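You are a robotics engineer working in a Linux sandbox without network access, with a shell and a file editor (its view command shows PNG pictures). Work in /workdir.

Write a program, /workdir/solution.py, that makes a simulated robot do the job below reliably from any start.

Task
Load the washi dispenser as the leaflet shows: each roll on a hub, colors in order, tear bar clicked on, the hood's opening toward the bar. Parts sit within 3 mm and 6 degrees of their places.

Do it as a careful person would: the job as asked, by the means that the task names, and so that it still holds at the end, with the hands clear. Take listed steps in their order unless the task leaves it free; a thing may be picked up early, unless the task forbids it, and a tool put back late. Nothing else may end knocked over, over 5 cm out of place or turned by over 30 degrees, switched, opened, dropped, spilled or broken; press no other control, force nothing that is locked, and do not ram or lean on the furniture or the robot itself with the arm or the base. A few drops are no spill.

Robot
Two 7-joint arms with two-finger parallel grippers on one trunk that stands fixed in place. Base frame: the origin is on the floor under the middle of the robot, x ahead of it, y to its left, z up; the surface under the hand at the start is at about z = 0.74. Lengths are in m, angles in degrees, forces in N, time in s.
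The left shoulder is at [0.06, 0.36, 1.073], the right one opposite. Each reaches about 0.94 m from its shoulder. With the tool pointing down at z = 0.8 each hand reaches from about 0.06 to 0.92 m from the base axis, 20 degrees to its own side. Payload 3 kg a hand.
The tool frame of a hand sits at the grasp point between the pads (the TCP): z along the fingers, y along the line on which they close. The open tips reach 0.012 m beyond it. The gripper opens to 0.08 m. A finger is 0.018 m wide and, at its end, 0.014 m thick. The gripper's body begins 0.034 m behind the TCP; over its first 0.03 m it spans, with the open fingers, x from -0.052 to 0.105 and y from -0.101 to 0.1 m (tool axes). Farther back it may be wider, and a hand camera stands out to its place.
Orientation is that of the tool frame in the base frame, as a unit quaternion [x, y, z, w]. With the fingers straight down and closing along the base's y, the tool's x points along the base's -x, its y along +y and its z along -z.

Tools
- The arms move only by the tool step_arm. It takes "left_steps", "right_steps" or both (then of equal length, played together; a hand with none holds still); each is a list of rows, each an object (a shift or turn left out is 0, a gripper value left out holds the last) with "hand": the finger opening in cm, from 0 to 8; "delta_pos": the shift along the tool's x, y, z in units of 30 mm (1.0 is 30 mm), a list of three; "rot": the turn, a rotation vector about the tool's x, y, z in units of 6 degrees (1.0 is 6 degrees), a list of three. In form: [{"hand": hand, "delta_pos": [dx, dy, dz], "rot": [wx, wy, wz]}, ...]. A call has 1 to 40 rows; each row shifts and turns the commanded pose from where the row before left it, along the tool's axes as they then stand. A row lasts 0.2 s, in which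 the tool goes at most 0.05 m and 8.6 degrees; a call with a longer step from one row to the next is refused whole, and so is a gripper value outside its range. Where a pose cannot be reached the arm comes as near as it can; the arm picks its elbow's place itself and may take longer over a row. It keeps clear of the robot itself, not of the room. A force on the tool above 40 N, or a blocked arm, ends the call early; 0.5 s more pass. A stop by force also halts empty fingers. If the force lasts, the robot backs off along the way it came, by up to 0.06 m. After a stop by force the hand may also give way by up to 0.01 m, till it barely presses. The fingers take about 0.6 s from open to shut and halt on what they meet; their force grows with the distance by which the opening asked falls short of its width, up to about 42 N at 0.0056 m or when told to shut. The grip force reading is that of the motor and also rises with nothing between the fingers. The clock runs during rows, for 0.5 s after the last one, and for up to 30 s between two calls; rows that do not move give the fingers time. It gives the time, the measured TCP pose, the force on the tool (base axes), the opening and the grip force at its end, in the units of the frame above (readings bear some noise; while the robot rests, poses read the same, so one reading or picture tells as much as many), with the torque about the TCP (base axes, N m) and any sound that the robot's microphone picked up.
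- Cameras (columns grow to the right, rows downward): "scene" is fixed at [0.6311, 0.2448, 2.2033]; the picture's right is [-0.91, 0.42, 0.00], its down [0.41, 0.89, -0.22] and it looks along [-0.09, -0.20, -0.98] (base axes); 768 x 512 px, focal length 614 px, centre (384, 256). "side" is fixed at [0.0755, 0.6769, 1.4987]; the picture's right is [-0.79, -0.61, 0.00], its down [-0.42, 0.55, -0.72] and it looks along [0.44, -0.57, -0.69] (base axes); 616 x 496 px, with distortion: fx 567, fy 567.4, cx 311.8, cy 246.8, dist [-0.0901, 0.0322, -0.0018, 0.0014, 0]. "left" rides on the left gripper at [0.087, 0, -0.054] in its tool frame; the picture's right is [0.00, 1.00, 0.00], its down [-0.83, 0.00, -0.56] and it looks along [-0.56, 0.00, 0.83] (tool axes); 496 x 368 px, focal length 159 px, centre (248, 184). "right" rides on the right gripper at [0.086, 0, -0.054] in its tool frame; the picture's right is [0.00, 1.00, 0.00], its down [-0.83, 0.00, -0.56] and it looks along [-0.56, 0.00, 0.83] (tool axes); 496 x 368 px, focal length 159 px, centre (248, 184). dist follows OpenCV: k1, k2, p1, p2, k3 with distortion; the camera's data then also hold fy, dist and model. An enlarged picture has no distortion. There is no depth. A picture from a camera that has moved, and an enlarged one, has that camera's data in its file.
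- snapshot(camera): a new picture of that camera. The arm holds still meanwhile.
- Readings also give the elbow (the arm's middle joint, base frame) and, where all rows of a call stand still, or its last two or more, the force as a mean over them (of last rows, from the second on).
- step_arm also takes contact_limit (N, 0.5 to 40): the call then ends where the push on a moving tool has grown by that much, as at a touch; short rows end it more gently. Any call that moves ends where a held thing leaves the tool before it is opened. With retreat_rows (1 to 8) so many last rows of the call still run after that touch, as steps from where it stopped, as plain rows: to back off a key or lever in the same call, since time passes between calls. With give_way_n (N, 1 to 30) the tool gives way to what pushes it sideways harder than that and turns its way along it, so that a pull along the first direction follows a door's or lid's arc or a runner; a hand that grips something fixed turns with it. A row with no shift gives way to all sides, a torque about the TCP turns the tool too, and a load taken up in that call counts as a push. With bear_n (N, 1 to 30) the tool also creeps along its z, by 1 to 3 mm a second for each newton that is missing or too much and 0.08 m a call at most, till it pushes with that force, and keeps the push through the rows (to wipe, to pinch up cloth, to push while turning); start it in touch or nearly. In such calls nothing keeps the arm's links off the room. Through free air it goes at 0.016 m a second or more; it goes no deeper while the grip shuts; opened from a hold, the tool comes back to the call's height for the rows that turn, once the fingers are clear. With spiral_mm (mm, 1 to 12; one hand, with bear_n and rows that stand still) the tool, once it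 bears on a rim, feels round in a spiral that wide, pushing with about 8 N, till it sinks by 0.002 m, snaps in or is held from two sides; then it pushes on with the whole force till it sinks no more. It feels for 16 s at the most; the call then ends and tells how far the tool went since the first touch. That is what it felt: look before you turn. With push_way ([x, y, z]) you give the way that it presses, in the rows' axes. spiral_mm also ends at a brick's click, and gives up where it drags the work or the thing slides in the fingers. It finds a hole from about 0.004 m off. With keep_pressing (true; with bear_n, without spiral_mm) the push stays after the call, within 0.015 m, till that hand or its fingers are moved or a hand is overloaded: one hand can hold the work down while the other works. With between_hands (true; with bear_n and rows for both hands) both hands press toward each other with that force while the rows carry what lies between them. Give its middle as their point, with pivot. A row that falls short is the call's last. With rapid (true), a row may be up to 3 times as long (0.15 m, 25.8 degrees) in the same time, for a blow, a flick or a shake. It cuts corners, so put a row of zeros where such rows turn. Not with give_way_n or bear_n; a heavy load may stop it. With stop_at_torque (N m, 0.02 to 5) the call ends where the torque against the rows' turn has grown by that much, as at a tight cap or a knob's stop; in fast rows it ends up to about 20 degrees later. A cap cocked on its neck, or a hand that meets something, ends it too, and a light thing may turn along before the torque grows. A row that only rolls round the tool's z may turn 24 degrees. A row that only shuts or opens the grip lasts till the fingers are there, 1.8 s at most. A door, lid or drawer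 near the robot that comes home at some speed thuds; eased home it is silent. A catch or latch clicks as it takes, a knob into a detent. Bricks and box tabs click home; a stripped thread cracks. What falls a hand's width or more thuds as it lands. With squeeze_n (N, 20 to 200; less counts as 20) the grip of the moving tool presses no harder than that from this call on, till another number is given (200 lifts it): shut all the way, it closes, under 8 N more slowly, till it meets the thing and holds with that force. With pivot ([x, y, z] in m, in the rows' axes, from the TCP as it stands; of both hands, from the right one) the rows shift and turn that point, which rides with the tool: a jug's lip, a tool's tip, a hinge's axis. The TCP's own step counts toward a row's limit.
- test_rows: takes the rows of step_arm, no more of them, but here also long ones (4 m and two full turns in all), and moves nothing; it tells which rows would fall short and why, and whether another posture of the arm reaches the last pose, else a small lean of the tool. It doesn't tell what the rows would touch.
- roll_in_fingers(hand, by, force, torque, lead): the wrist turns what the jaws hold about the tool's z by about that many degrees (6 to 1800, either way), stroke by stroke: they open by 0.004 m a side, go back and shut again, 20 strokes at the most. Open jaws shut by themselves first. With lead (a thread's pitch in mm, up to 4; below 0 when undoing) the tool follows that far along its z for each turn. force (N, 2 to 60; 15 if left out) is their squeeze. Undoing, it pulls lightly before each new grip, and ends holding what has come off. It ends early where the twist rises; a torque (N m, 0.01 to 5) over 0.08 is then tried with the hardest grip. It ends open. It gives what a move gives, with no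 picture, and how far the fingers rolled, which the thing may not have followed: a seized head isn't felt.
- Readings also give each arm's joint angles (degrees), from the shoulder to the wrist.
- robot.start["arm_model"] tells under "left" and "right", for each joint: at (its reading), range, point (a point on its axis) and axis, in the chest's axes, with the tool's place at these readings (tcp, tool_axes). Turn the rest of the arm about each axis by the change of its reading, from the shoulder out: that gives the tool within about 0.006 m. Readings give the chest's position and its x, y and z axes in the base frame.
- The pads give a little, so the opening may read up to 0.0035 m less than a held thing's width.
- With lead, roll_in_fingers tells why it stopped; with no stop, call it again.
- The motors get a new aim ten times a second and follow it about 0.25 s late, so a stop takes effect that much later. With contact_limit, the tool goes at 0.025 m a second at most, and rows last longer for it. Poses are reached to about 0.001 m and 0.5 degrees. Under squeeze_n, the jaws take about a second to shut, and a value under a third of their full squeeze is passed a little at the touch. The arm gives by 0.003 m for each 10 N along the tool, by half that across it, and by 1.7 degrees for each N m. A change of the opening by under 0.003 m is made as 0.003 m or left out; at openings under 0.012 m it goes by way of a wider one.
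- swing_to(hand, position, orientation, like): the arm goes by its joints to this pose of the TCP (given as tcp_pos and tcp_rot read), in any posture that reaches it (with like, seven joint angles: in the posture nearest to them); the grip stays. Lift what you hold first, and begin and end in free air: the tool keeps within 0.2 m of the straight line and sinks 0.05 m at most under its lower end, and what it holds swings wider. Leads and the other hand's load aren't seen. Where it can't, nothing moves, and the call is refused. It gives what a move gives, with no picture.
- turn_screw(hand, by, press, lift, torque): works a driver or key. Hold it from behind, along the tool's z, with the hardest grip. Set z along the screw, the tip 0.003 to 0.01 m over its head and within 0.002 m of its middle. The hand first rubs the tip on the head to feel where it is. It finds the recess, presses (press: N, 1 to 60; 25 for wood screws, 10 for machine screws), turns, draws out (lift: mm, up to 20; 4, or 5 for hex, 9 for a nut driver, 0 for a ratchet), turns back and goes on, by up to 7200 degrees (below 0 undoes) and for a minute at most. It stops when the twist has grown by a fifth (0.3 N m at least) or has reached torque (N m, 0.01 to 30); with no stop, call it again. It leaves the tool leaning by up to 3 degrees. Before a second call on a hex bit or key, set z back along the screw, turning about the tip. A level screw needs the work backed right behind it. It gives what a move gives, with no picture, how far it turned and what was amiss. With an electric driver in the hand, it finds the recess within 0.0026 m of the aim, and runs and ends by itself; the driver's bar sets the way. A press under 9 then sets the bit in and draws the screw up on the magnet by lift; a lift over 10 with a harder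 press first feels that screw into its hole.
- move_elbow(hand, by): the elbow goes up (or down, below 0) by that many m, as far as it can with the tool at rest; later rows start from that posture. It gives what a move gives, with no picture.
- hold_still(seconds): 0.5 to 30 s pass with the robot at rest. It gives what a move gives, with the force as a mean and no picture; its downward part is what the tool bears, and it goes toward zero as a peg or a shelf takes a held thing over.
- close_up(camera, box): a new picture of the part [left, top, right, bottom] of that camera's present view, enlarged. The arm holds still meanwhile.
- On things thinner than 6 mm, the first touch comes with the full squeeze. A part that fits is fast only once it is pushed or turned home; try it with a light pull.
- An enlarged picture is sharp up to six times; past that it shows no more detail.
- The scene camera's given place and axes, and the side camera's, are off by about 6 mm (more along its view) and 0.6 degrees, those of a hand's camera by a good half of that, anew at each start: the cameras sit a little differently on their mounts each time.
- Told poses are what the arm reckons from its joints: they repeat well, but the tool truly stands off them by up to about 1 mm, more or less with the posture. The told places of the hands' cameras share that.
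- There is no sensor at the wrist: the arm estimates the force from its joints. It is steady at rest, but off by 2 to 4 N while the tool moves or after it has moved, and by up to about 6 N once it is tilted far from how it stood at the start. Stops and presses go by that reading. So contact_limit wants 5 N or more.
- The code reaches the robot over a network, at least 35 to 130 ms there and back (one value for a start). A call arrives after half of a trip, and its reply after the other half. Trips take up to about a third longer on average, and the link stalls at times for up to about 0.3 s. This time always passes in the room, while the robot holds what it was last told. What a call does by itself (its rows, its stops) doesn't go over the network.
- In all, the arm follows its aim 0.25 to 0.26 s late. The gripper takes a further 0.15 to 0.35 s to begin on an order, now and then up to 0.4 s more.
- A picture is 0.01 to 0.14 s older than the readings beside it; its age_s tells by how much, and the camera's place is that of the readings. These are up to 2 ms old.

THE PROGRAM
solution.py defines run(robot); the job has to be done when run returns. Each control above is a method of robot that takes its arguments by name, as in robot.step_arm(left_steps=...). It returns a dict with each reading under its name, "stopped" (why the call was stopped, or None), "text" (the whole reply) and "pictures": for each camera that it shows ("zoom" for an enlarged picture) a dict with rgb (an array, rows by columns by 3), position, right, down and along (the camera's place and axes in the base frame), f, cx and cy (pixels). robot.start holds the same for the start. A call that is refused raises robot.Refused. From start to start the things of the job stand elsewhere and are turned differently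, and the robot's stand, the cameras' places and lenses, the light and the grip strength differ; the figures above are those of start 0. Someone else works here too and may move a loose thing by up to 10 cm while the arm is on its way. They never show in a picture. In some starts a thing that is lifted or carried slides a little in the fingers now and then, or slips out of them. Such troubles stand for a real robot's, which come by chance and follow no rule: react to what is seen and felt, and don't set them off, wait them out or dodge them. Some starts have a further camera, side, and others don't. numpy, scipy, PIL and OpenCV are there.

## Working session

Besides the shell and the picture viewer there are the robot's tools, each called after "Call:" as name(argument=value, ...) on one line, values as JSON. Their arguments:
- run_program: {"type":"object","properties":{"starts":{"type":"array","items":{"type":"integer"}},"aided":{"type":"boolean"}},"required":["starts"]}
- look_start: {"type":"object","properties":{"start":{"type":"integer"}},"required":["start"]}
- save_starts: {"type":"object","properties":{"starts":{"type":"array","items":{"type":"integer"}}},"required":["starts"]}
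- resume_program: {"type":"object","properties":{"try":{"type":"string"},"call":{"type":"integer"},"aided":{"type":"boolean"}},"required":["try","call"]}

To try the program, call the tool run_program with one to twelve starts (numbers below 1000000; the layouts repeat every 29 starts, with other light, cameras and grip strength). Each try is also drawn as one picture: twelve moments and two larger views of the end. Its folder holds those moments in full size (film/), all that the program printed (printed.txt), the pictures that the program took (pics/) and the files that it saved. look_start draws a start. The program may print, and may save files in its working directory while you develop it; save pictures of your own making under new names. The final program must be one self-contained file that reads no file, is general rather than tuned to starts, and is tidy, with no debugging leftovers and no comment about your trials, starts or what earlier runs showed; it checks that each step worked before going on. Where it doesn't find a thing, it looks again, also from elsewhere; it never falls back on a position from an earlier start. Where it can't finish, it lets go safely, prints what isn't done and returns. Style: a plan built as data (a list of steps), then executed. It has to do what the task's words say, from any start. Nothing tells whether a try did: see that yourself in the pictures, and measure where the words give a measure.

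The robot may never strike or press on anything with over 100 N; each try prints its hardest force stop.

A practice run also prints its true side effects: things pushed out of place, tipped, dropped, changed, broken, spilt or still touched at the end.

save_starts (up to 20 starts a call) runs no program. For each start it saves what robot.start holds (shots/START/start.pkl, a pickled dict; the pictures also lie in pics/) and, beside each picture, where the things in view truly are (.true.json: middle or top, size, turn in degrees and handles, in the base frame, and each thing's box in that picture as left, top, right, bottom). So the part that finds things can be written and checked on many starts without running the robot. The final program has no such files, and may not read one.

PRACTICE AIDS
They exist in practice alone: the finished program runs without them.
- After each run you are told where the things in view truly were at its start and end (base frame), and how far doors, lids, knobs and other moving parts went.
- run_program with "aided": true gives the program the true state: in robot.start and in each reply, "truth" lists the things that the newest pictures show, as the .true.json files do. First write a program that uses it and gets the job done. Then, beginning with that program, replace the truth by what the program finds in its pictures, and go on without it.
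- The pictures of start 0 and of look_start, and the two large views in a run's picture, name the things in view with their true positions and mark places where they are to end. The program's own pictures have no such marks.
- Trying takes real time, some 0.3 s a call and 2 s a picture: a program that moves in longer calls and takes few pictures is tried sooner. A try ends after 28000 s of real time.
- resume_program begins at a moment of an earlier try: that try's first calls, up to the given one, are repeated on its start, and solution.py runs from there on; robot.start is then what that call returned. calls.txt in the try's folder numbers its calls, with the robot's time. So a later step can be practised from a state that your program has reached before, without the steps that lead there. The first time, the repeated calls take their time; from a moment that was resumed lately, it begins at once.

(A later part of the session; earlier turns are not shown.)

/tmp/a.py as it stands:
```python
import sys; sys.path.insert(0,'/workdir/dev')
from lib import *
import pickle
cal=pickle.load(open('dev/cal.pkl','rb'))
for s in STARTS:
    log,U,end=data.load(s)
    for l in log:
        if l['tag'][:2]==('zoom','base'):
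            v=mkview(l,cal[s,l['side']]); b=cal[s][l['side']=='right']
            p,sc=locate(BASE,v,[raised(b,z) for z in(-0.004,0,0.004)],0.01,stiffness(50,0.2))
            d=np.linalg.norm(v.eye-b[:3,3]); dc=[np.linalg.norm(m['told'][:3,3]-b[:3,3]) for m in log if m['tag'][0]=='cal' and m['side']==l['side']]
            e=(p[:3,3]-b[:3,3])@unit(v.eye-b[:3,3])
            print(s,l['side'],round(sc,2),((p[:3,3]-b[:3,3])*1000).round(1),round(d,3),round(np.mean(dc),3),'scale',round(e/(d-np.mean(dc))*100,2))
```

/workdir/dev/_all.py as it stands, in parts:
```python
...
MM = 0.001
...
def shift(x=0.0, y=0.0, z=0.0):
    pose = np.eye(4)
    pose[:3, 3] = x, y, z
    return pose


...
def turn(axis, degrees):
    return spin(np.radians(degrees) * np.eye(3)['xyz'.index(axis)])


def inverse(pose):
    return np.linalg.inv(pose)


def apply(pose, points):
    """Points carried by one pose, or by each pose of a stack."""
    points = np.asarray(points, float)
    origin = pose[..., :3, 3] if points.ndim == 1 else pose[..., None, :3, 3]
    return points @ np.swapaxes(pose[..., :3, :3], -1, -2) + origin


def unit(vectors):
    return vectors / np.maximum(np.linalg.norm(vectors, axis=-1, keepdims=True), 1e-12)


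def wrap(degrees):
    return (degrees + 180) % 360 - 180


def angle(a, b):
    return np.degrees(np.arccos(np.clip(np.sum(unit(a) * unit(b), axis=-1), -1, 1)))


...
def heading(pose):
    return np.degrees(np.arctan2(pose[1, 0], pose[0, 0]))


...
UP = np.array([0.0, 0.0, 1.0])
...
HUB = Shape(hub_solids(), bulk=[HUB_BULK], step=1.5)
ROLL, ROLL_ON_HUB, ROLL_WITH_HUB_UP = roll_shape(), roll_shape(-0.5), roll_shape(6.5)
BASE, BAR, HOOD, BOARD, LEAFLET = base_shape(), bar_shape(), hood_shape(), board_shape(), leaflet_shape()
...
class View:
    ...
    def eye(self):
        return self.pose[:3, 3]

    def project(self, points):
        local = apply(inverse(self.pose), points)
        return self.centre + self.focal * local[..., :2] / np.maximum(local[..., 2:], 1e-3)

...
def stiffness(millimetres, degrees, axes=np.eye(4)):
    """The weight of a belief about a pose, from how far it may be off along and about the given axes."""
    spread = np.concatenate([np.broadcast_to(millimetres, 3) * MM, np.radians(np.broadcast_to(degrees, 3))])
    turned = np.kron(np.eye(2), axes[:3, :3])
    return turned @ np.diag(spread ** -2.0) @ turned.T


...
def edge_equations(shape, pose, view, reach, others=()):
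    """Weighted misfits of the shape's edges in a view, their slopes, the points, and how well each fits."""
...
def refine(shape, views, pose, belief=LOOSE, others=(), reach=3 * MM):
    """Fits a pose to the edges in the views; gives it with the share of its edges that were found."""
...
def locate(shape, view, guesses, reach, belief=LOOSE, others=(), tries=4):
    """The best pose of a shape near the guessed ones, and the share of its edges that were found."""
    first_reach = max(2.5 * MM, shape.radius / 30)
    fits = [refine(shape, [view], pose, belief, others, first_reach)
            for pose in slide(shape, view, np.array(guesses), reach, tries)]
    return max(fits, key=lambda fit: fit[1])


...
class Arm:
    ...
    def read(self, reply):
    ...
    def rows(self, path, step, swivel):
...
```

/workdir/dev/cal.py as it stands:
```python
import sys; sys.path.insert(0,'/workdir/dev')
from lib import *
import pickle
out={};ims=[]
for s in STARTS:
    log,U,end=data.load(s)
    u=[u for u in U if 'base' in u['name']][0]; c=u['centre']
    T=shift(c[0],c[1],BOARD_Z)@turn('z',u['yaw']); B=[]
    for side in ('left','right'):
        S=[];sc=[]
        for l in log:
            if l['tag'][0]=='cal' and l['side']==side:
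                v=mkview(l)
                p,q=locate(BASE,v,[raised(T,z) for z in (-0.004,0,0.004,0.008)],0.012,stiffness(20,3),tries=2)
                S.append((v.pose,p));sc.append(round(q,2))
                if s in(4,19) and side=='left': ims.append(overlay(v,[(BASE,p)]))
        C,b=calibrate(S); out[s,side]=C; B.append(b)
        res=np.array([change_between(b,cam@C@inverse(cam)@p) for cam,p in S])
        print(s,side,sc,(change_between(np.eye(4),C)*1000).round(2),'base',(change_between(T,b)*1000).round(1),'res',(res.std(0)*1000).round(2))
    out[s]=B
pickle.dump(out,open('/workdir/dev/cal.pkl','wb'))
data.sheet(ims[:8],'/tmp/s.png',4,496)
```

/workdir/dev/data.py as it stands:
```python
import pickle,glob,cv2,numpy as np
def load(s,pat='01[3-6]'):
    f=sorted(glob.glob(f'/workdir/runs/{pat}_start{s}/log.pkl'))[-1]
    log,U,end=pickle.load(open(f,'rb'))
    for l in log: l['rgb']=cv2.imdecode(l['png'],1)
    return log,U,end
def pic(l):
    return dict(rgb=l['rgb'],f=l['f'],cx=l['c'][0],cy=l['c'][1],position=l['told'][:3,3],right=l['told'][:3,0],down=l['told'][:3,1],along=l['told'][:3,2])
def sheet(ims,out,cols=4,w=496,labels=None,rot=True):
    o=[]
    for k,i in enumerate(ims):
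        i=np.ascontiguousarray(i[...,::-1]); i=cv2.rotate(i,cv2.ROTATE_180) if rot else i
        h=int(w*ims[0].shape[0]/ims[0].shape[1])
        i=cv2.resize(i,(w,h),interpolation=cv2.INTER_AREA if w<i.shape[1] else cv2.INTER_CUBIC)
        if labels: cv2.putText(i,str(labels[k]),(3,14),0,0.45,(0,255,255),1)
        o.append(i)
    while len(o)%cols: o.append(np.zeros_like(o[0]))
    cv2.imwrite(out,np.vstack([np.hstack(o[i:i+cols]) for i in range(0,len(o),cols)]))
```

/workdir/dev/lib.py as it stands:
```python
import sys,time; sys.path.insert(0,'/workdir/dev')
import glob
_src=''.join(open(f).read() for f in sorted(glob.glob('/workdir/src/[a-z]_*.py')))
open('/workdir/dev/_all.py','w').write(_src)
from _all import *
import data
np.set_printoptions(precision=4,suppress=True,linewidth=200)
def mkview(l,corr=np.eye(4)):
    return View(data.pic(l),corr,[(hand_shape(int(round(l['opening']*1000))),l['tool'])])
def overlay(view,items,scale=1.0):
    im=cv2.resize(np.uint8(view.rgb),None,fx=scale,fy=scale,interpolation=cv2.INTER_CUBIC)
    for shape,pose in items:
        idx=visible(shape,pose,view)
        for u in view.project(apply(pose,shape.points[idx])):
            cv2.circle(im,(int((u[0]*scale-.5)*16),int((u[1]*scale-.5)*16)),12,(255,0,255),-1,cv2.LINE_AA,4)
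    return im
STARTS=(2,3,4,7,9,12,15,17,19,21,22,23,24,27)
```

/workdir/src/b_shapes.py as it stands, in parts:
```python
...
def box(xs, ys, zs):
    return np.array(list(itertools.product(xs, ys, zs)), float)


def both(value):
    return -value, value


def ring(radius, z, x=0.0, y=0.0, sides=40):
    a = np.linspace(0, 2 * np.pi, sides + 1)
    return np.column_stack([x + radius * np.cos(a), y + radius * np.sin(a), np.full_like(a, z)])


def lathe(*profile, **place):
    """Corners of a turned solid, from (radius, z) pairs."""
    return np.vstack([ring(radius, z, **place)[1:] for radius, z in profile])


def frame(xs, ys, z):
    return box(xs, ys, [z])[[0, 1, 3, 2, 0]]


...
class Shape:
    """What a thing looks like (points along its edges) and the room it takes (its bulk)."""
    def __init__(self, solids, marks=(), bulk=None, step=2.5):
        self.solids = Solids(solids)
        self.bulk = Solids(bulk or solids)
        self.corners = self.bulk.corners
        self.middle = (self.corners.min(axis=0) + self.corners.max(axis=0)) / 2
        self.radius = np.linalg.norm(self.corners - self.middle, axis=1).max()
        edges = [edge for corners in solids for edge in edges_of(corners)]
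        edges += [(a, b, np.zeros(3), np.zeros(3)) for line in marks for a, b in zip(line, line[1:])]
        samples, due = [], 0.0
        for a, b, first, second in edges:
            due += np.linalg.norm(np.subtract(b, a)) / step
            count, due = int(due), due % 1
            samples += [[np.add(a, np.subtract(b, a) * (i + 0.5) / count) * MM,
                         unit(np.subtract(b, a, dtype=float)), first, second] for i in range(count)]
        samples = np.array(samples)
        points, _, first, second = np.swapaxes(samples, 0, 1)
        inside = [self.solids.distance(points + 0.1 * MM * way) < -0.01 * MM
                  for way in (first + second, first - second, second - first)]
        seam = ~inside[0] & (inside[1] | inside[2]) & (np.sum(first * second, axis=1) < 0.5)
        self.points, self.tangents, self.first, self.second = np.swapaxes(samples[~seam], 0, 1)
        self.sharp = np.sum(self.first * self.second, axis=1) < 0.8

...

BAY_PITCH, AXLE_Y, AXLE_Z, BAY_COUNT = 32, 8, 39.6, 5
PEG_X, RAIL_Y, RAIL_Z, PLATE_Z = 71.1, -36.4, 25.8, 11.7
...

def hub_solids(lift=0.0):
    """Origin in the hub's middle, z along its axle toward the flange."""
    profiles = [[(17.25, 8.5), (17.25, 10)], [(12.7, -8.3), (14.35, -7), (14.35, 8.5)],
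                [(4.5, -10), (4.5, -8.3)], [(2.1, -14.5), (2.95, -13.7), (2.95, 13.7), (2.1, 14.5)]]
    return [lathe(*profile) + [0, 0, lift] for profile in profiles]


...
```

```bash
cd /workdir && python - <<'E'
s=open('src/b_shapes.py').read()
i=s.index('BAY_PITCH, AXLE_Y'); j=s.index('def hub_solids')
s=s[:i]+'''BAY_PITCH, AXLE_Y, AXLE_Z, BAY_COUNT = 32.55, 8.2, 39.5, 5
PEG_X, RAIL_Y, RAIL_Z, PLATE_Z = 72.1, -37.0, 25.5, 11.0


def base_shape():
    """Origin under the plate's middle, x along the row of bays, the tear bar's rail toward -y."""
    plate = box(both(96.9), both(45), (0, PLATE_Z))
    rail = box(both(81.9), np.add(RAIL_Y, both(5.8)), (PLATE_Z, RAIL_Z))
    horn = [(3.5, PLATE_Z), (18.0, PLATE_Z), (13.15, 44.8), (11.05, 48.8), (6.0, 48.8), (3.5, 44.8)]
    slot = np.add(AXLE_Y, both(3.5))
    posts = []
    for x in (np.arange(BAY_COUNT + 1) - BAY_COUNT / 2) * BAY_PITCH:
        xs = np.add(x, both(5.33))
        posts += [np.vstack([box(xs, [AXLE_Y + side * y], [z]) for y, z in horn]) for side in both(1)]
        posts += [box(xs, slot, (PLATE_Z, 36.5)), box(np.add(x, both(0.95)), slot, (36.5, 45.7))]
    lugs = [box((side * 79.5, side * 86.7), np.add(AXLE_Y, both(26.1)), (PLATE_Z, 18.6)) for side in both(1)]
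    pegs = [lathe((2.5, RAIL_Z), (2.5, 31.7), (1.4, 33.7), x=x, y=RAIL_Y, sides=12) for x in both(PEG_X)]
    return Shape([plate, rail] + posts + lugs + pegs, bulk=[plate, rail, np.vstack(posts)] + pegs, step=3.0)


'''+s[j:]
open('src/b_shapes.py','w').write(s)
E
sed -i 's/sc.append(round(q,2))/sc.append(float(round(q,2)))/' dev/cal.py
sed -i "s/^        print(s,side,sc,/        if s in(3,4,12,24,27): print(s,side,sc,/" dev/cal.py
echo "print(np.mean([change_between(np.eye(4),C) for k,C in out.items() if isinstance(k,tuple)],0)*1000,np.std([change_between(np.eye(4),C) for k,C in out.items() if isinstance(k,tuple)],0)*1000)" >> dev/cal.py
python dev/cal.py; python /tmp/a.py
```

```text
3 left [0.46, 0.47, 0.47, 0.47] [-1.07  1.62  1.49  1.89 -2.78 -3.52] base [ 1.  -0.1  0.1 -2.6 -1.9 -5.3] res [0.03 0.22 0.31 1.15 1.23 1.21]
3 right [0.5, 0.44, 0.42, 0.51] [ 3.03 -1.21 -0.51  2.53 -3.79 -1.67] base [ 0.2  0.3  0.  -1.8 -1.4 -9.6] res [0.13 0.14 0.33 0.97 0.35 0.36]
4 left [0.54, 0.54, 0.55, 0.58] [-1.26  2.97  1.29 -0.42  3.37 -4.66] base [-1.1 -0.8  0.1  0.6  0.5 -1.5] res [0.17 0.19 0.34 0.62 0.89 1.15]
4 right [0.5, 0.54, 0.52, 0.54] [ 0.63 -2.94 10.92 -3.32 -4.07  2.63] base [-1.1  0.8  0.3  0.1 -0.8 -3.6] res [0.24 0.22 0.07 0.93 0.84 0.57]
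12 left [0.48, 0.5, 0.51, 0.59] [-0.77 -3.85 -4.91  0.73  2.63  4.33] base [-0.3 -0.9  0.2 -3.3 -0.9 -2. ] res [0.23 0.12 0.12 1.78 1.18 0.57]
12 right [0.44, 0.37, 0.4, 0.46] [-1.18  0.51  1.42 -2.22 -0.75 -3.89] base [-0.5 -0.6  0.1 -0.8 -0.3 -0.2] res [0.17 0.08 0.14 1.98 1.92 0.52]
24 left [0.55, 0.48, 0.52, 0.59] [ 3.16  0.31 -1.73  2.58 -1.93 -6.83] base [ 0.3 -0.   0.  -0.1 -1.5  2.6] res [0.05 0.08 0.2  0.35 0.57 0.87]
24 right [0.39, 0.36, 0.35, 0.36] [-3.06 -0.92  2.99  5.61 10.28 -6.55] base [ 0.1  0.8 -0.  -1.6 -1.6  6.8] res [0.22 0.18 0.34 3.08 1.87 0.52]
27 left [0.49, 0.54, 0.5, 0.55] [ 1.95 -2.11 -6.36  1.71  0.18  0.97] base [ 0.  -0.   0.1  0.2 -1.6  5.6] res [0.15 0.15 0.15 1.29 0.91 0.43]
27 right [0.47, 0.54, 0.49, 0.58] [-1.23 -6.49 -0.7  -1.37  3.06  3.16] base [-0.   0.4  0.   0.3 -0.7  4.4] res [0.13 0.06 0.09 0.64 0.45 0.56]
[ 0.0758 -0.5629  1.0551  1.0475 -0.1036 -1.2121] [1.9682 2.2643 3.7738 3.3858 3.2054 3.1862]
2 right 0.54 [0.3 0.2 0. ] 0.39 0.231 scale -0.06
3 right 0.49 [ 0.   0.3 -0.1] 0.376 0.231 scale -0.11
4 right 0.49 [ 1.   0.4 -0.5] 0.4 0.231 scale -0.52
7 left 0.45 [-1.  -0.5 -0.7] 0.391 0.231 scale -0.49
9 right 0.51 [ 0.5  0.  -0.7] 0.412 0.23 scale -0.37
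12 left 0.48 [-1.1  0.  -0.5] 0.377 0.232 scale -0.28
15 left 0.42 [-1.  -1.  -0.5] 0.383 0.231 scale -0.33
17 right 0.55 [ 0.2  0.8 -0.4] 0.411 0.231 scale -0.4
19 right 0.51 [ 0.2  0.6 -0.3] 0.374 0.231 scale -0.38
21 left 0.52 [ 0.4 -1.  -0.6] 0.4 0.231 scale -0.56
22 right 0.51 [ 0.3  0.7 -0.4] 0.389 0.231 scale -0.43
23 right 0.5 [0.2 0.9 0.1] 0.394 0.231 scale -0.19
24 right 0.37 [-1.7 -0.   0.9] 0.371 0.231 scale 0.68
27 right 0.49 [-0.5  0.7 -0.3] 0.41 0.231 scale -0.25
```

```bash
cd /workdir && cat > dev/parts.py <<'E'
import sys; sys.path.insert(0,'/workdir/dev')
from lib import *
import pickle
cal=pickle.load(open('dev/cal.pkl','rb'))
kind=sys.argv[1]; tag=sys.argv[2]
def lying(tilts): return [turn('z',y)@turn('x',t) for t,n in tilts for y in np.arange(n)*360/n]
G={'hub':(HUB,[shift(z=0.7600)@r for r in lying([(0,1),(31,12),(83,24),(163,6)])]),
   'roll':(ROLL,[shift(z=0.757)@r for r in lying([(0,1),(17,8),(90,16)])]),
   'bar':(BAR,[shift(z=0.752)@turn('z',y)@r for r,top in ((np.eye(4),180),(shift(z=0.006)@turn('x',90)@shift(z=-0.006),360)) for y in range(0,top,4)]),
   'hood':(HOOD,[shift(z=0.747)@turn('z',y) for y in range(0,360,5)])}
shape,guesses=G[kind]
rng=np.random.default_rng(0); ims=[];lab=[];E=[];rows=[]
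for s in STARTS:
    log,U,end=data.load(s)
    for l in log:
        if l['tag'][:2]==(tag,kind) and (s,l['side'])!=(19,'left'):
            v=mkview(l,cal[s,l['side']]); c=np.array(l['tag'][2]); u=[u for u in U if np.allclose(u['centre'],c)][0]
            t=time.time(); o=rng.uniform(-0.008,0.008,2)
            p,sc=locate(shape,v,[shift(*(c[:2]+o))@g for g in guesses],0.02,stiffness((30,30,10),15))
            e=(apply(p,shape.middle)-c)*1000; tilt=angle(p[:3,2],UP)
            ray=unit(v.eye-c); d=np.linalg.norm(v.eye-c)
            bad=np.linalg.norm(e)>4 or abs(tilt-u['tilt'])>5
            if kind in('bar','hood'): bad|=abs(wrap((heading(p)-u['yaw'])*(2 if kind=='bar' else 1)))>6
            E.append([e@ray/d/10,sc,time.time()-t,*e])
            if bad or kind in('bar','hood'): print('BAD' if bad else '',s,round(sc,2),e.round(1),round(tilt),u['tilt'],round(wrap(heading(p)-u['yaw'])))
            rows.append((sc-bad,overlay(v,[(shape,p)]),f'{s} {sc:.2f} t{tilt:.0f}/{u["tilt"]}'))
E=np.array(E); print('scale%,score,time,err',len(E),'\n',np.percentile(E,[0,10,50,90,100],axis=0).round(2))
rows.sort(key=lambda r:r[0]); rows=rows[:9]+rows[-3:]
data.sheet([r[1] for r in rows],'/tmp/s.png',4,496,[r[2] for r in rows])
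E
python dev/parts.py roll zoom; python dev/parts.py roll hover;python dev/parts.py hub hover; python dev/parts.py hub zoom
```

```text
BAD 2 0.66 [-2.2 -1.4  4.1] 0 0 -77
BAD 2 0.71 [0.7 0.3 4.8] 14 14 157
BAD 2 0.64 [-0.4 -2.2  4.5] 19 19 -102
BAD 2 0.76 [-0.5  1.2  4.1] 4 0 -161
BAD 3 0.66 [-0.6  0.1  4.2] 0 0 46
BAD 3 0.71 [1.9 1.3 4. ] 0 0 176
BAD 3 0.68 [ 0.9 -1.8  3.9] 1 0 -87
BAD 3 0.58 [-1.8  0.3  3.6] 22 21 141
BAD 4 0.69 [-0.3 -0.5  4.3] 0 0 37
BAD 4 0.74 [-0.9 -3.1  4.6] 0 0 60
BAD 4 0.7 [ 0.5 -3.8  5. ] 0 0 -125
BAD 7 0.7 [-2.7 -1.5  3.5] 0 0 -116
BAD 7 0.74 [0.2 1.  4.6] 0 0 -11
BAD 7 0.71 [-0.  -1.1  4.7] 0 0 -48
BAD 7 0.65 [-1.4  0.7  4.6] 1 0 -160
BAD 9 0.6 [-0.1  3.7  2.2] 19 19 174
BAD 9 0.64 [-2.2 -2.1  3.8] 0 0 99
BAD 9 0.71 [-2.  -1.3  5. ] 1 0 -37
BAD 9 0.67 [1.3 1.  4.4] 1 0 139
BAD 9 0.67 [-0.5 -2.8  4.3] 0 0 -76
BAD 12 0.69 [-2.6  0.8  3.5] 0 0 160
BAD 12 0.71 [ 0.1 -2.8  4.8] 0 0 86
BAD 12 0.74 [-1.4 -2.1  4.4] 0 0 -122
BAD 12 0.68 [ 1.5 -1.4  3.7] 17 18 -79
BAD 15 0.69 [-0.3 -2.4  3.8] 0 0 43
BAD 15 0.66 [-0.   1.7  4.6] 17 17 -163
BAD 17 0.68 [-0.7 -3.4  2.9] 15 15 125
BAD 17 0.72 [-0.7 -1.2  4.4] 0 0 47
BAD 17 0.69 [-1.1  0.2  4.6] 1 0 -74
BAD 17 0.71 [-0.9 -1.2  3.8] 1 0 95
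BAD 17 0.65 [-2.7 -1.4  4.5] 0 0 9
BAD 21 0.66 [-2.3 -2.2  3.3] 0 0 146
BAD 21 0.74 [-0.3 -0.8  4.5] 1 0 -79
BAD 21 0.67 [-1.5 -1.6  4.4] 0 0 -25
BAD 22 0.69 [-0.2 -0.9  4.7] 0 0 -95
BAD 22 0.72 [-0.2  1.3  4.1] 0 0 135
BAD 22 0.72 [-0.2  2.4  3.8] 0 0 45
BAD 22 0.67 [-2.   0.1  4.4] 0 0 -112
BAD 23 0.67 [-2.  -1.6  5.1] 1 0 14
BAD 23 0.69 [ 0.6 -0.2  4. ] 16 16 -91
BAD 24 0.55 [-3.8  1.3  2.7] 0 0 132
BAD 24 0.69 [ 1.  -0.2  4.4] 1 0 123
BAD 24 0.7 [-1.  -2.6  4.1] 0 0 82
BAD 24 0.65 [ 0.4 -2.3  4.3] 15 15 66
BAD 27 0.68 [-0.8 -2.7  4.6] 0 0 40
BAD 27 0.72 [-0.7 -1.4  4.2] 1 0 155
BAD 27 0.74 [-1.8  0.6  4.7] 0 0 -138
BAD 27 0.69 [1.2 1.5 4.9] 0 0 -6
scale%,score,time,err 65 
 [[ 0.53  0.55  0.07 -3.75 -3.85  1.99]
 [ 0.88  0.65  0.07 -2.18 -2.55  2.95]
 [ 1.18  0.69  0.08 -0.38 -0.94  4.07]
 [ 1.4   0.73  0.08  0.98  1.36  4.73]
 [ 1.64  0.76  0.09  1.89  3.71  5.15]]
BAD 4 0.7 [-1.7 -2.8  2.7] 0 0 48
BAD 23 0.72 [-25.5  -6.9 -10.1] 96 16 127
scale%,score,time,err 65 
 [[ -1.27   0.61   0.08 -25.52  -6.92 -10.07]
 [  0.86   0.66   0.08  -1.57  -1.21   1.13]
 [  1.26   0.7    0.08  -0.21   0.16   1.81]
 [  1.58   0.75   0.09   1.08   1.57   2.42]
 [  2.09   0.78   0.09   1.48   2.26   2.67]]
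BAD 3 0.35 [ 1.  -2.1  3.3] 91 90 0
BAD 24 0.18 [-5.7 13.   7.8] 85 79 8
scale%,score,time,err 68 
 [[ 0.25  0.18  0.1  -5.74 -2.12  0.3 ]
 [ 0.91  0.55  0.1  -1.16 -0.97  1.19]
 [ 1.43  0.73  0.11  0.02 -0.31  2.15]
 [ 1.91  0.81  0.12  1.19  0.92  3.25]
 [ 9.18  0.87  0.13  1.72 12.97  7.84]]
BAD 2 0.41 [1.3 3.4 3.3] 79 79 -45
BAD 2 0.73 [-1.4  0.8  5.6] 1 0 122
BAD 2 0.74 [-0.5  1.6  5.5] 1 0 -116
BAD 2 0.67 [-1.5  0.2  3.8] 1 0 69
BAD 3 0.62 [-2.6 -0.2  5. ] 1 0 174
BAD 3 0.7 [-1.7  2.3  5.3] 1 0 140
BAD 3 0.27 [ 0.6  4.2 -0.9] 29 79 -18
BAD 3 0.82 [ 0.5 -1.8  6.5] 24 0 -1
BAD 4 0.68 [-2.3 -0.4  4.6] 1 0 -178
BAD 4 0.71 [-1.7  2.3  4.1] 1 0 -6
BAD 4 0.84 [0.3 2.6 5. ] 29 31 177
BAD 4 0.81 [-1.6  0.4  5.6] 2 0 -95
BAD 4 0.68 [-2.3  2.   3.9] 1 0 -17
BAD 7 0.89 [-0.4  1.   6. ] 1 0 158
BAD 7 0.41 [0.4 7.8 7.3] 83 79 -7
BAD 7 0.71 [-2.   1.2  4.1] 1 0 -125
BAD 7 0.8 [-1.6 -0.8  5.9] 1 0 -25
BAD 7 0.81 [-0.5  1.5  5.1] 1 0 63
BAD 9 0.63 [0.2 0.4 5.5] 2 0 116
BAD 9 0.7 [-1.2  1.9  6.9] 1 0 -157
BAD 9 0.6 [-2.6 -0.1  4.3] 1 0 157
BAD 9 0.71 [ 1.7 -2.4  4.7] 1 0 -79
BAD 9 0.7 [-0.2  0.8  4.6] 30 31 -120
BAD 12 0.4 [-2.2 -3.2  3. ] 79 79 178
BAD 12 0.76 [-0.3  0.7  5.8] 3 0 140
BAD 12 0.72 [-2.6 -0.3  7.6] 1 0 31
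BAD 12 0.73 [-2.7  1.2  7.1] 1 0 -18
BAD 15 0.63 [-2.4  0.   4.3] 1 0 10
BAD 15 0.87 [1.2 0.4 6.3] 1 0 55
BAD 15 0.32 [-1.   3.6 -1.3] 34 79 166
BAD 15 0.71 [-1.7 -0.7  5.6] 1 0 -3
BAD 15 0.72 [-1.5  1.7  5. ] 30 31 72
BAD 17 0.73 [-1.   2.3  4.1] 1 0 105
BAD 17 0.66 [-4.1  0.9  3.3] 31 31 75
BAD 17 0.75 [-0.3  2.1  4.6] 1 0 16
BAD 19 0.72 [-0.7  2.1  4.1] 1 0 164
BAD 21 0.74 [-2.   0.8  5.8] 1 0 46
BAD 21 0.7 [-0.5  2.   4.5] 1 0 -71
BAD 21 0.63 [-2.3 -0.5  4. ] 1 0 91
BAD 21 0.72 [-1.2  1.5  5.5] 1 0 107
BAD 22 0.76 [ 1.4 -1.3  4.6] 1 0 9
BAD 22 0.41 [-1.   7.9  9.2] 83 79 -178
BAD 22 0.72 [0.4 1.6 4.4] 1 0 -163
BAD 22 0.33 [2.4 1.8 9.9] 82 79 -16
BAD 22 0.73 [-0.6  1.1  3.9] 1 0 -45
BAD 23 0.68 [-3.1  2.2  5. ] 1 0 -90
BAD 23 0.74 [-0.6  1.9  5.8] 1 0 -108
BAD 23 0.64 [-3.1 -0.6  4.2] 1 0 19
BAD 23 0.84 [-0.6 -1.3  8.2] 11 0 63
BAD 24 0.3 [-9.3  2.7  8.1] 82 79 3
BAD 24 0.67 [-2.8  2.6  7.3] 1 0 43
BAD 24 0.76 [0.7 2.  7.8] 1 0 94
BAD 24 0.31 [-10.5  -0.    9.4] 86 79 46
BAD 24 0.67 [0.8 2.8 4.5] 1 0 -153
BAD 27 0.74 [0.3 1.9 4.5] 1 0 -13
BAD 27 0.29 [ 2.3 11.3  8.8] 29 79 168
BAD 27 0.77 [ 0.1 -1.2  5. ] 1 0 -31
BAD 27 0.88 [1.2 0.5 5.5] 0 0 31
scale%,score,time,err 69 
 [[  0.16   0.27   0.1  -10.5   -3.16  -1.3 ]
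 [  0.84   0.4    0.1   -2.62  -0.75   2.76]
 [  1.37   0.71   0.1   -0.74   0.91   4.64]
 [  2.39   0.81   0.11   0.9    2.73   7.63]
 [  3.41   0.89   0.12   2.41  11.32   9.95]]
```

View /tmp/s.png

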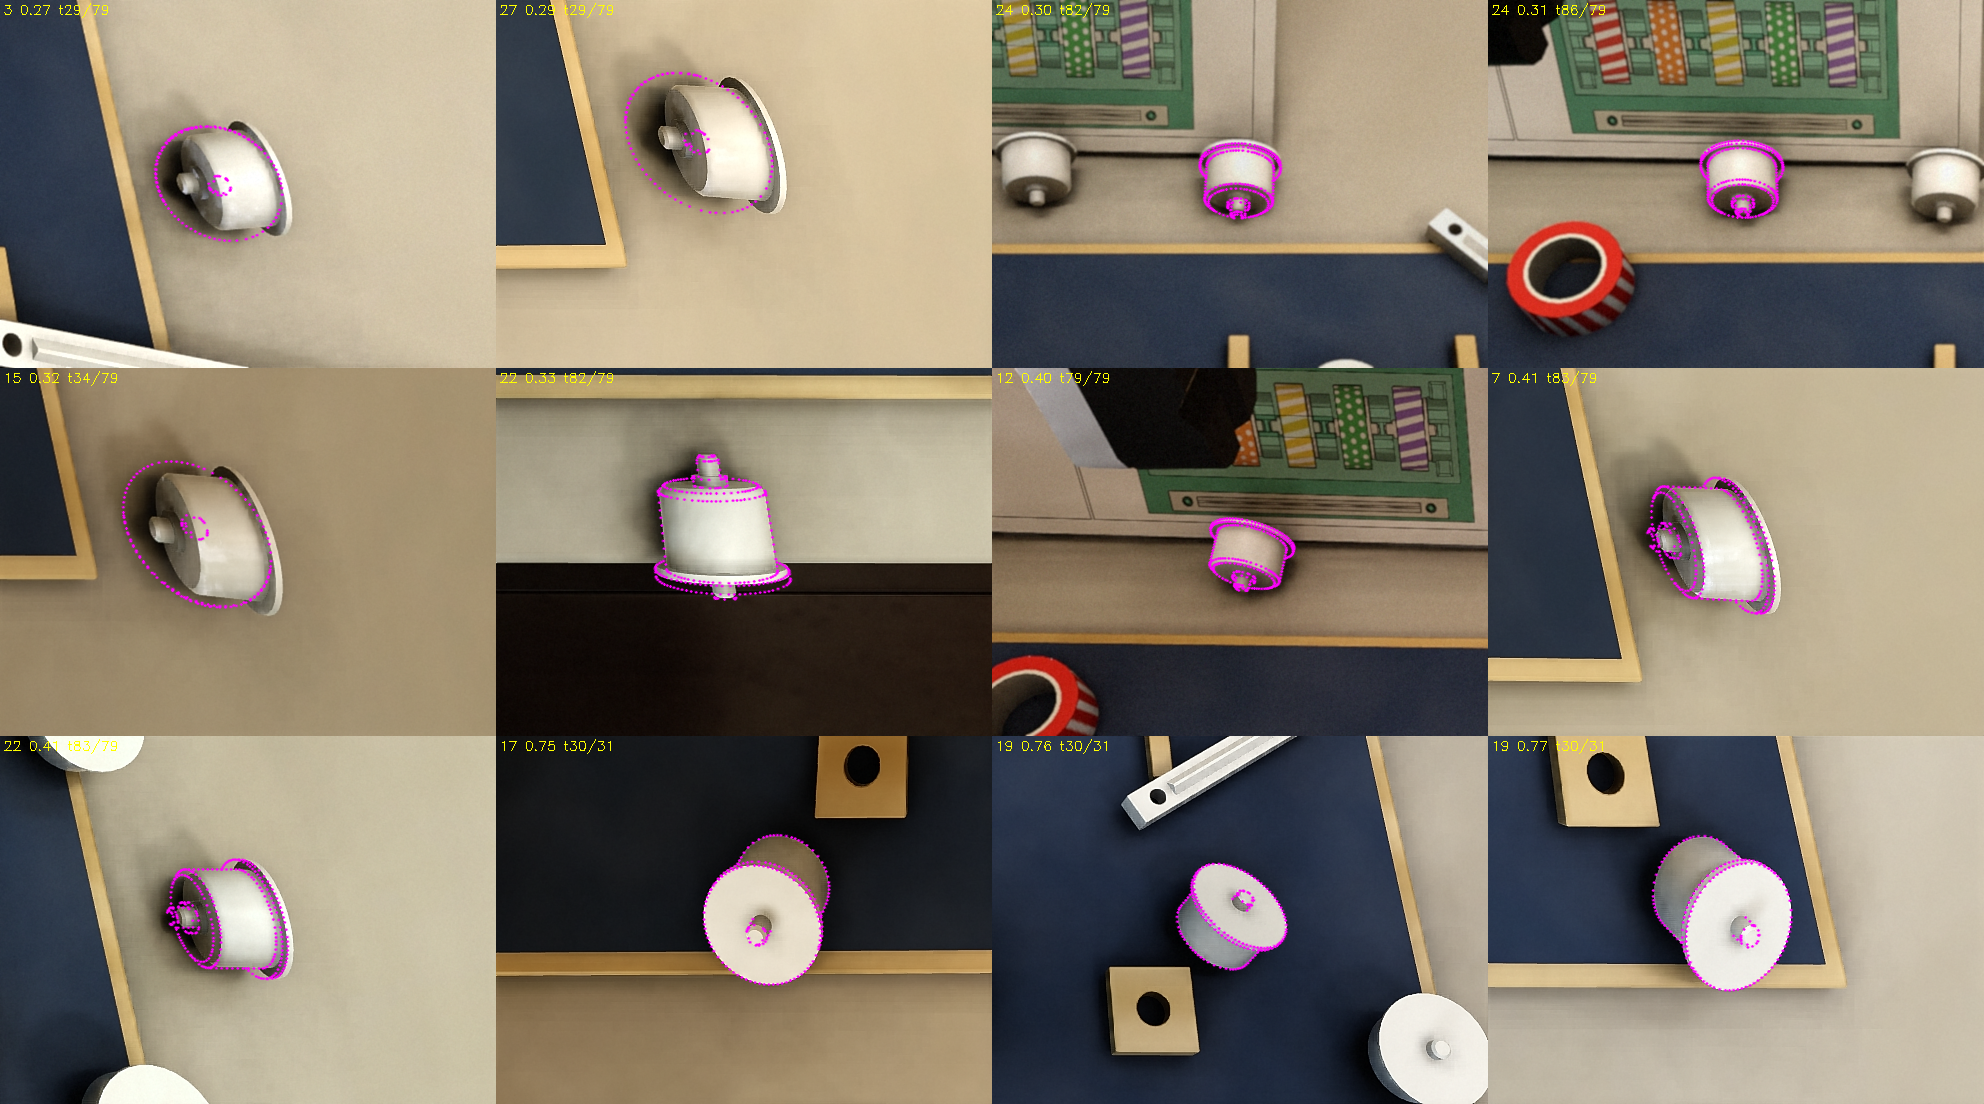

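```bash
cd /workdir && cat > /tmp/a.py <<'E'
import sys; sys.path.insert(0,'/workdir/dev')
from lib import *
import pickle
cal=pickle.load(open('dev/cal.pkl','rb'))
ims=[];lab=[]
for s in STARTS:
    log,U,end=data.load(s)
    for l in log:
        if l['tag'][:2]==('hover','hub'):
            c=np.array(l['tag'][2]); u=[u for u in U if np.allclose(u['centre'],c)][0]
            if u['tilt']>60:
                v=mkview(l,cal[s,l['side']]); px=v.project(c).astype(int)
                im=cv2.getRectSubPix(l['rgb'],(220,220),tuple(map(float,px)))
                ims.append(np.uint8(255*(im/255)**0.7));lab.append((s,u['tilt']))
data.sheet(ims[:12],'/tmp/s.png',4,440,lab)
E
python /tmp/a.py
```

```text
(no output)
```

View /tmp/s.png

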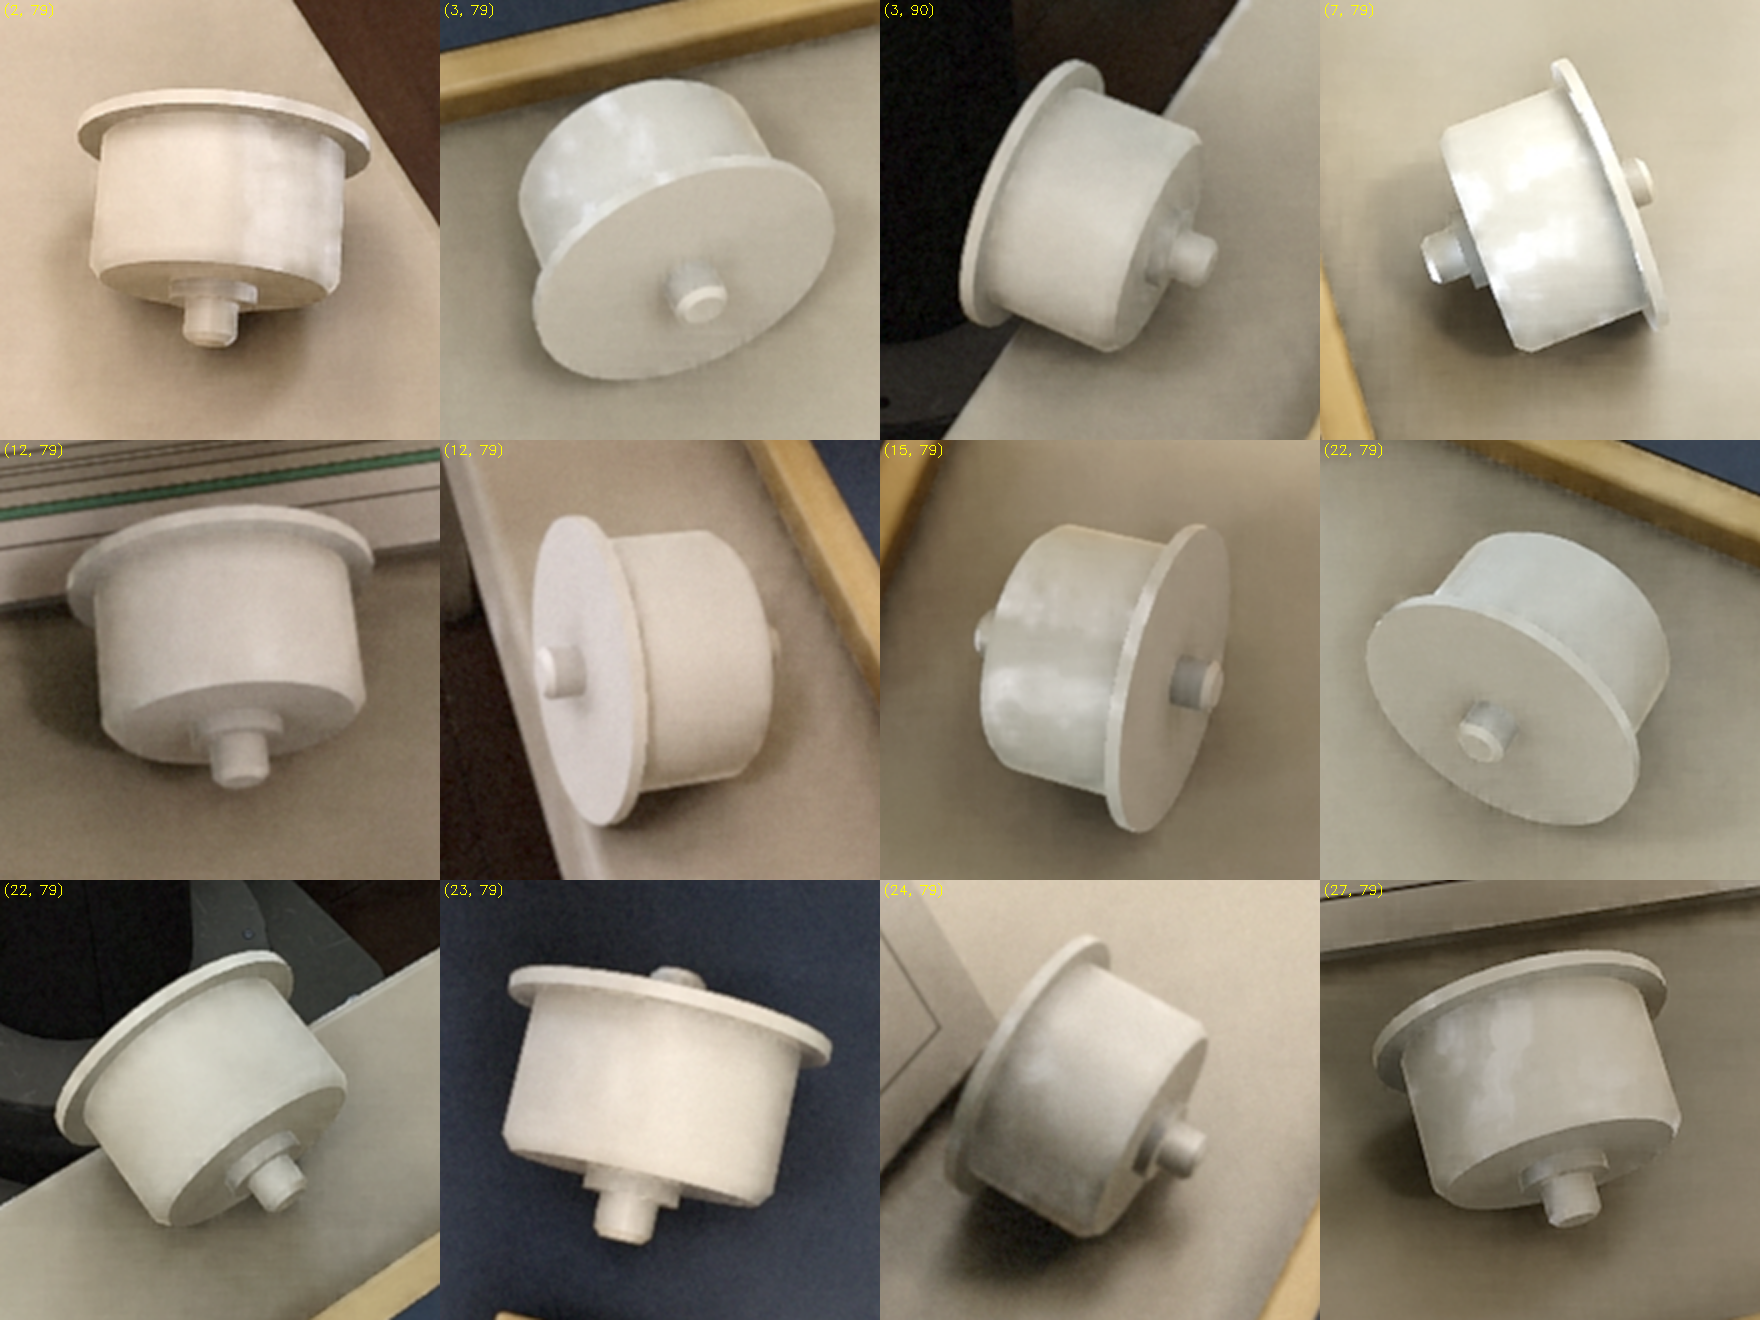

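```bash
cd /workdir && sed -i 's/axis=1) < 0.8$/axis=1) < 0.7/' src/b_shapes.py && cat > dev/dims.py <<'E'
import sys; sys.path.insert(0,'/workdir/dev')
from lib import *
import pickle
cal=pickle.load(open('dev/cal.pkl','rb'))
def lying(tilts): return [turn('z',y)@turn('x',t) for t,n in tilts for y in np.arange(n)*360/n]
def hub(p):
    rf,z0,z1,rb,zc,re,ze,rc,zk,rp,zp=p
    prof=[[(rf,z0),(rf,z1)],[(re,ze),(rb,zc),(rb,z0)],[(rc,zk),(rc,ze)],[(rp-.7,-zp),(rp,.7-zp),(rp,zp-.7),(rp-.7,zp)]]
    return Shape([lathe(*q) for q in prof],step=1.5)
def roll(p):
    r,z,a,b=p
    return Shape([lathe((r,-z),(r,z))],[ring(q,w) for q in(a,b) for w in both(z)],step=1.5)
def bar(p):
    x,y,z,rx,ry,rz,hx,hr=p
    return Shape([box(both(x),both(y),(0,z)),np.vstack([box(both(rx),both(ry),[z]),box(both(rx),[0],[rz])])],[ring(hr,w,q,sides=16) for q in both(hx) for w in (0,z)],step=2.)
def hood(p):
    x,y,z,hx,hy,hz,ox,oz=p
    handle=box(both(hx),both(hy),(z,hz))
    hem=[(ox,-y,0),(x,-y,0),(x,y,0),(-x,y,0),(-x,-y,0),(-ox,-y,0),(-ox,-y,oz),(ox,-y,oz),(ox,-y,0)]
    return Shape([handle],[frame(both(x),both(y),z),hem]+[box([a],[b],(0,z)) for a in both(x) for b in both(y)],[handle,box(both(x),both(y),(0,z))],step=3.)
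kind=sys.argv[1]
make,p={'hub':(hub,[17.5,8.5,10,14.5,-6.5,13.3,-8,5,-10,3,14.5]),'roll':(roll,[23.1,8,14.9,16.2]),'bar':(bar,[82,6,9,67,2.8,12.6,72,2.9]),'hood':(hood,[90.5,30,60,20.5,6,73,78.5,36])}[kind]
p=np.array(p,float); sh=make(p); items=[]
for s in STARTS:
    log,U,end=data.load(s)
    for u in U:
        if kind not in u['name']: continue
        L=[l for l in log if l['tag'][0] in('hover','zoom') and l['tag'][1]==kind and np.allclose(l['tag'][2],u['centre']) and (s,l['side'])!=(19,'left')]
        if len(L)<2 or (kind=='hub' and u['tilt']<5 and len(items)%3): continue
        V=[mkview(l,cal[s,l['side']]) for l in L]; c=np.array(u['centre'])
        R=lying([(u['tilt'],24 if u['tilt'] else 1)]) if kind in('hub','roll') else [turn('z',u['yaw'])@turn('z',-a)@turn('x',u['tilt'])@turn('z',a) for a in range(0,360,30)]
        G=[shift(*c)@r@shift(*-sh.middle) for r in R]
        q,sc=locate(sh,V[1],G,0.004,stiffness(3,5))
        q,sc=refine(sh,V,q,stiffness(3,5))
        if sc>0.2 and np.linalg.norm(apply(q,sh.middle)-c)<0.004: items.append([V,q,c,u['tilt']])
print(len(items))
def cost(p):
    sh=make(p); return np.mean([np.mean(edge_equations(sh,q,v,0.8*MM)[3]) for V,q,c,t in items for v in V])
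from scipy.spatial import cKDTree
for it in range(8):
    sh=make(p); D=[]
    for k in range(len(p)):
        d=p.copy(); d[k]+=0.02; s2=make(d)
        # normal displacement of each sample toward the changed edge
        j=cKDTree(s2.points).query(sh.points)[1]; e=s2.points[j]-sh.points; e-=np.sum(e*sh.tangents,1)[:,None]*sh.tangents
        e[np.linalg.norm(e,axis=1)>0.06*MM]=0; D.append(e/0.02)
    D=np.stack(D,-1); tree=cKDTree(sh.points)
    H=np.eye(len(p))*1.0; b=np.zeros(len(p))
    for item in items:
        V,q,c,t=item
        q,sc=refine(sh,V,q,stiffness(3,5),reach=1*MM); item[1]=q
        J=[];r=[]
        for v in V:
            m,sl,pts,ag=edge_equations(sh,q,v,0.8*MM)
            j=tree.query(apply(inverse(q),pts))[1]
            J.append(np.hstack([sl,np.cross(pts-q[:3,3],sl),np.einsum('ni,nik->nk',sl@q[:3,:3],D[j])])); r.append(m)
        J.append(np.hstack([np.eye(3)/0.0007,np.zeros((3,3+len(p)))])); r.append((apply(q,sh.middle)-c)/0.0007)
        J=np.vstack(J); r=np.concatenate(r); N=J.T@J; N[:6,:6]+=np.eye(6); g=J.T@r
        K=N[6:,:6]@np.linalg.inv(N[:6,:6]); H+=N[6:,6:]-K@N[:6,6:]; b-=g[6:]-K@g[:6]
    p=p+1.5*np.linalg.solve(H,b)
print(kind,p.round(2),round(cost(p),3),(np.mean([apply(q,sh.middle)-c for V,q,c,t in items],0)*1000).round(2))
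print(np.sqrt(np.diag(np.linalg.inv(H))).round(2))
data.sheet([overlay(V[1],[(sh,q)],1.3) for V,q,c,t in sorted(items,key=lambda i:-i[3])[:6]],f'/tmp/{kind}.png',3,640)
E
(python dev/dims.py hub; python dev/dims.py bar) & (python dev/dims.py roll; python dev/dims.py hood); wait
```

```text
28
hub [17.59  8.51 10.1  14.59 -6.38 13.4  -8.01  5.14 -9.97  3.   14.55] 0.609 [ 0.    0.19 -0.14]
[0.02 0.04 0.04 0.03 0.07 0.04 0.04 0.06 0.07 0.05 0.08]
65
roll [23.05  8.08 14.88 16.51] 0.638 [-0.13 -0.02  0.11]
[0.01 0.02 0.01 0.01]
13
bar [82.07  6.05  8.9  66.23  2.98 12.14 72.12  2.94] 0.608 [ 0.05 -0.08 -0.24]
[0.09 0.02 0.11 0.17 0.04 0.16 0.12 0.1 ]
13
hood [90.58 30.06 55.26 20.92  5.51 68.64 77.44 31.88] 0.367 [-0.46 -0.14 -0.34]
[0.07 0.05 0.2  0.21 0.1  0.31 0.24 0.26]
```

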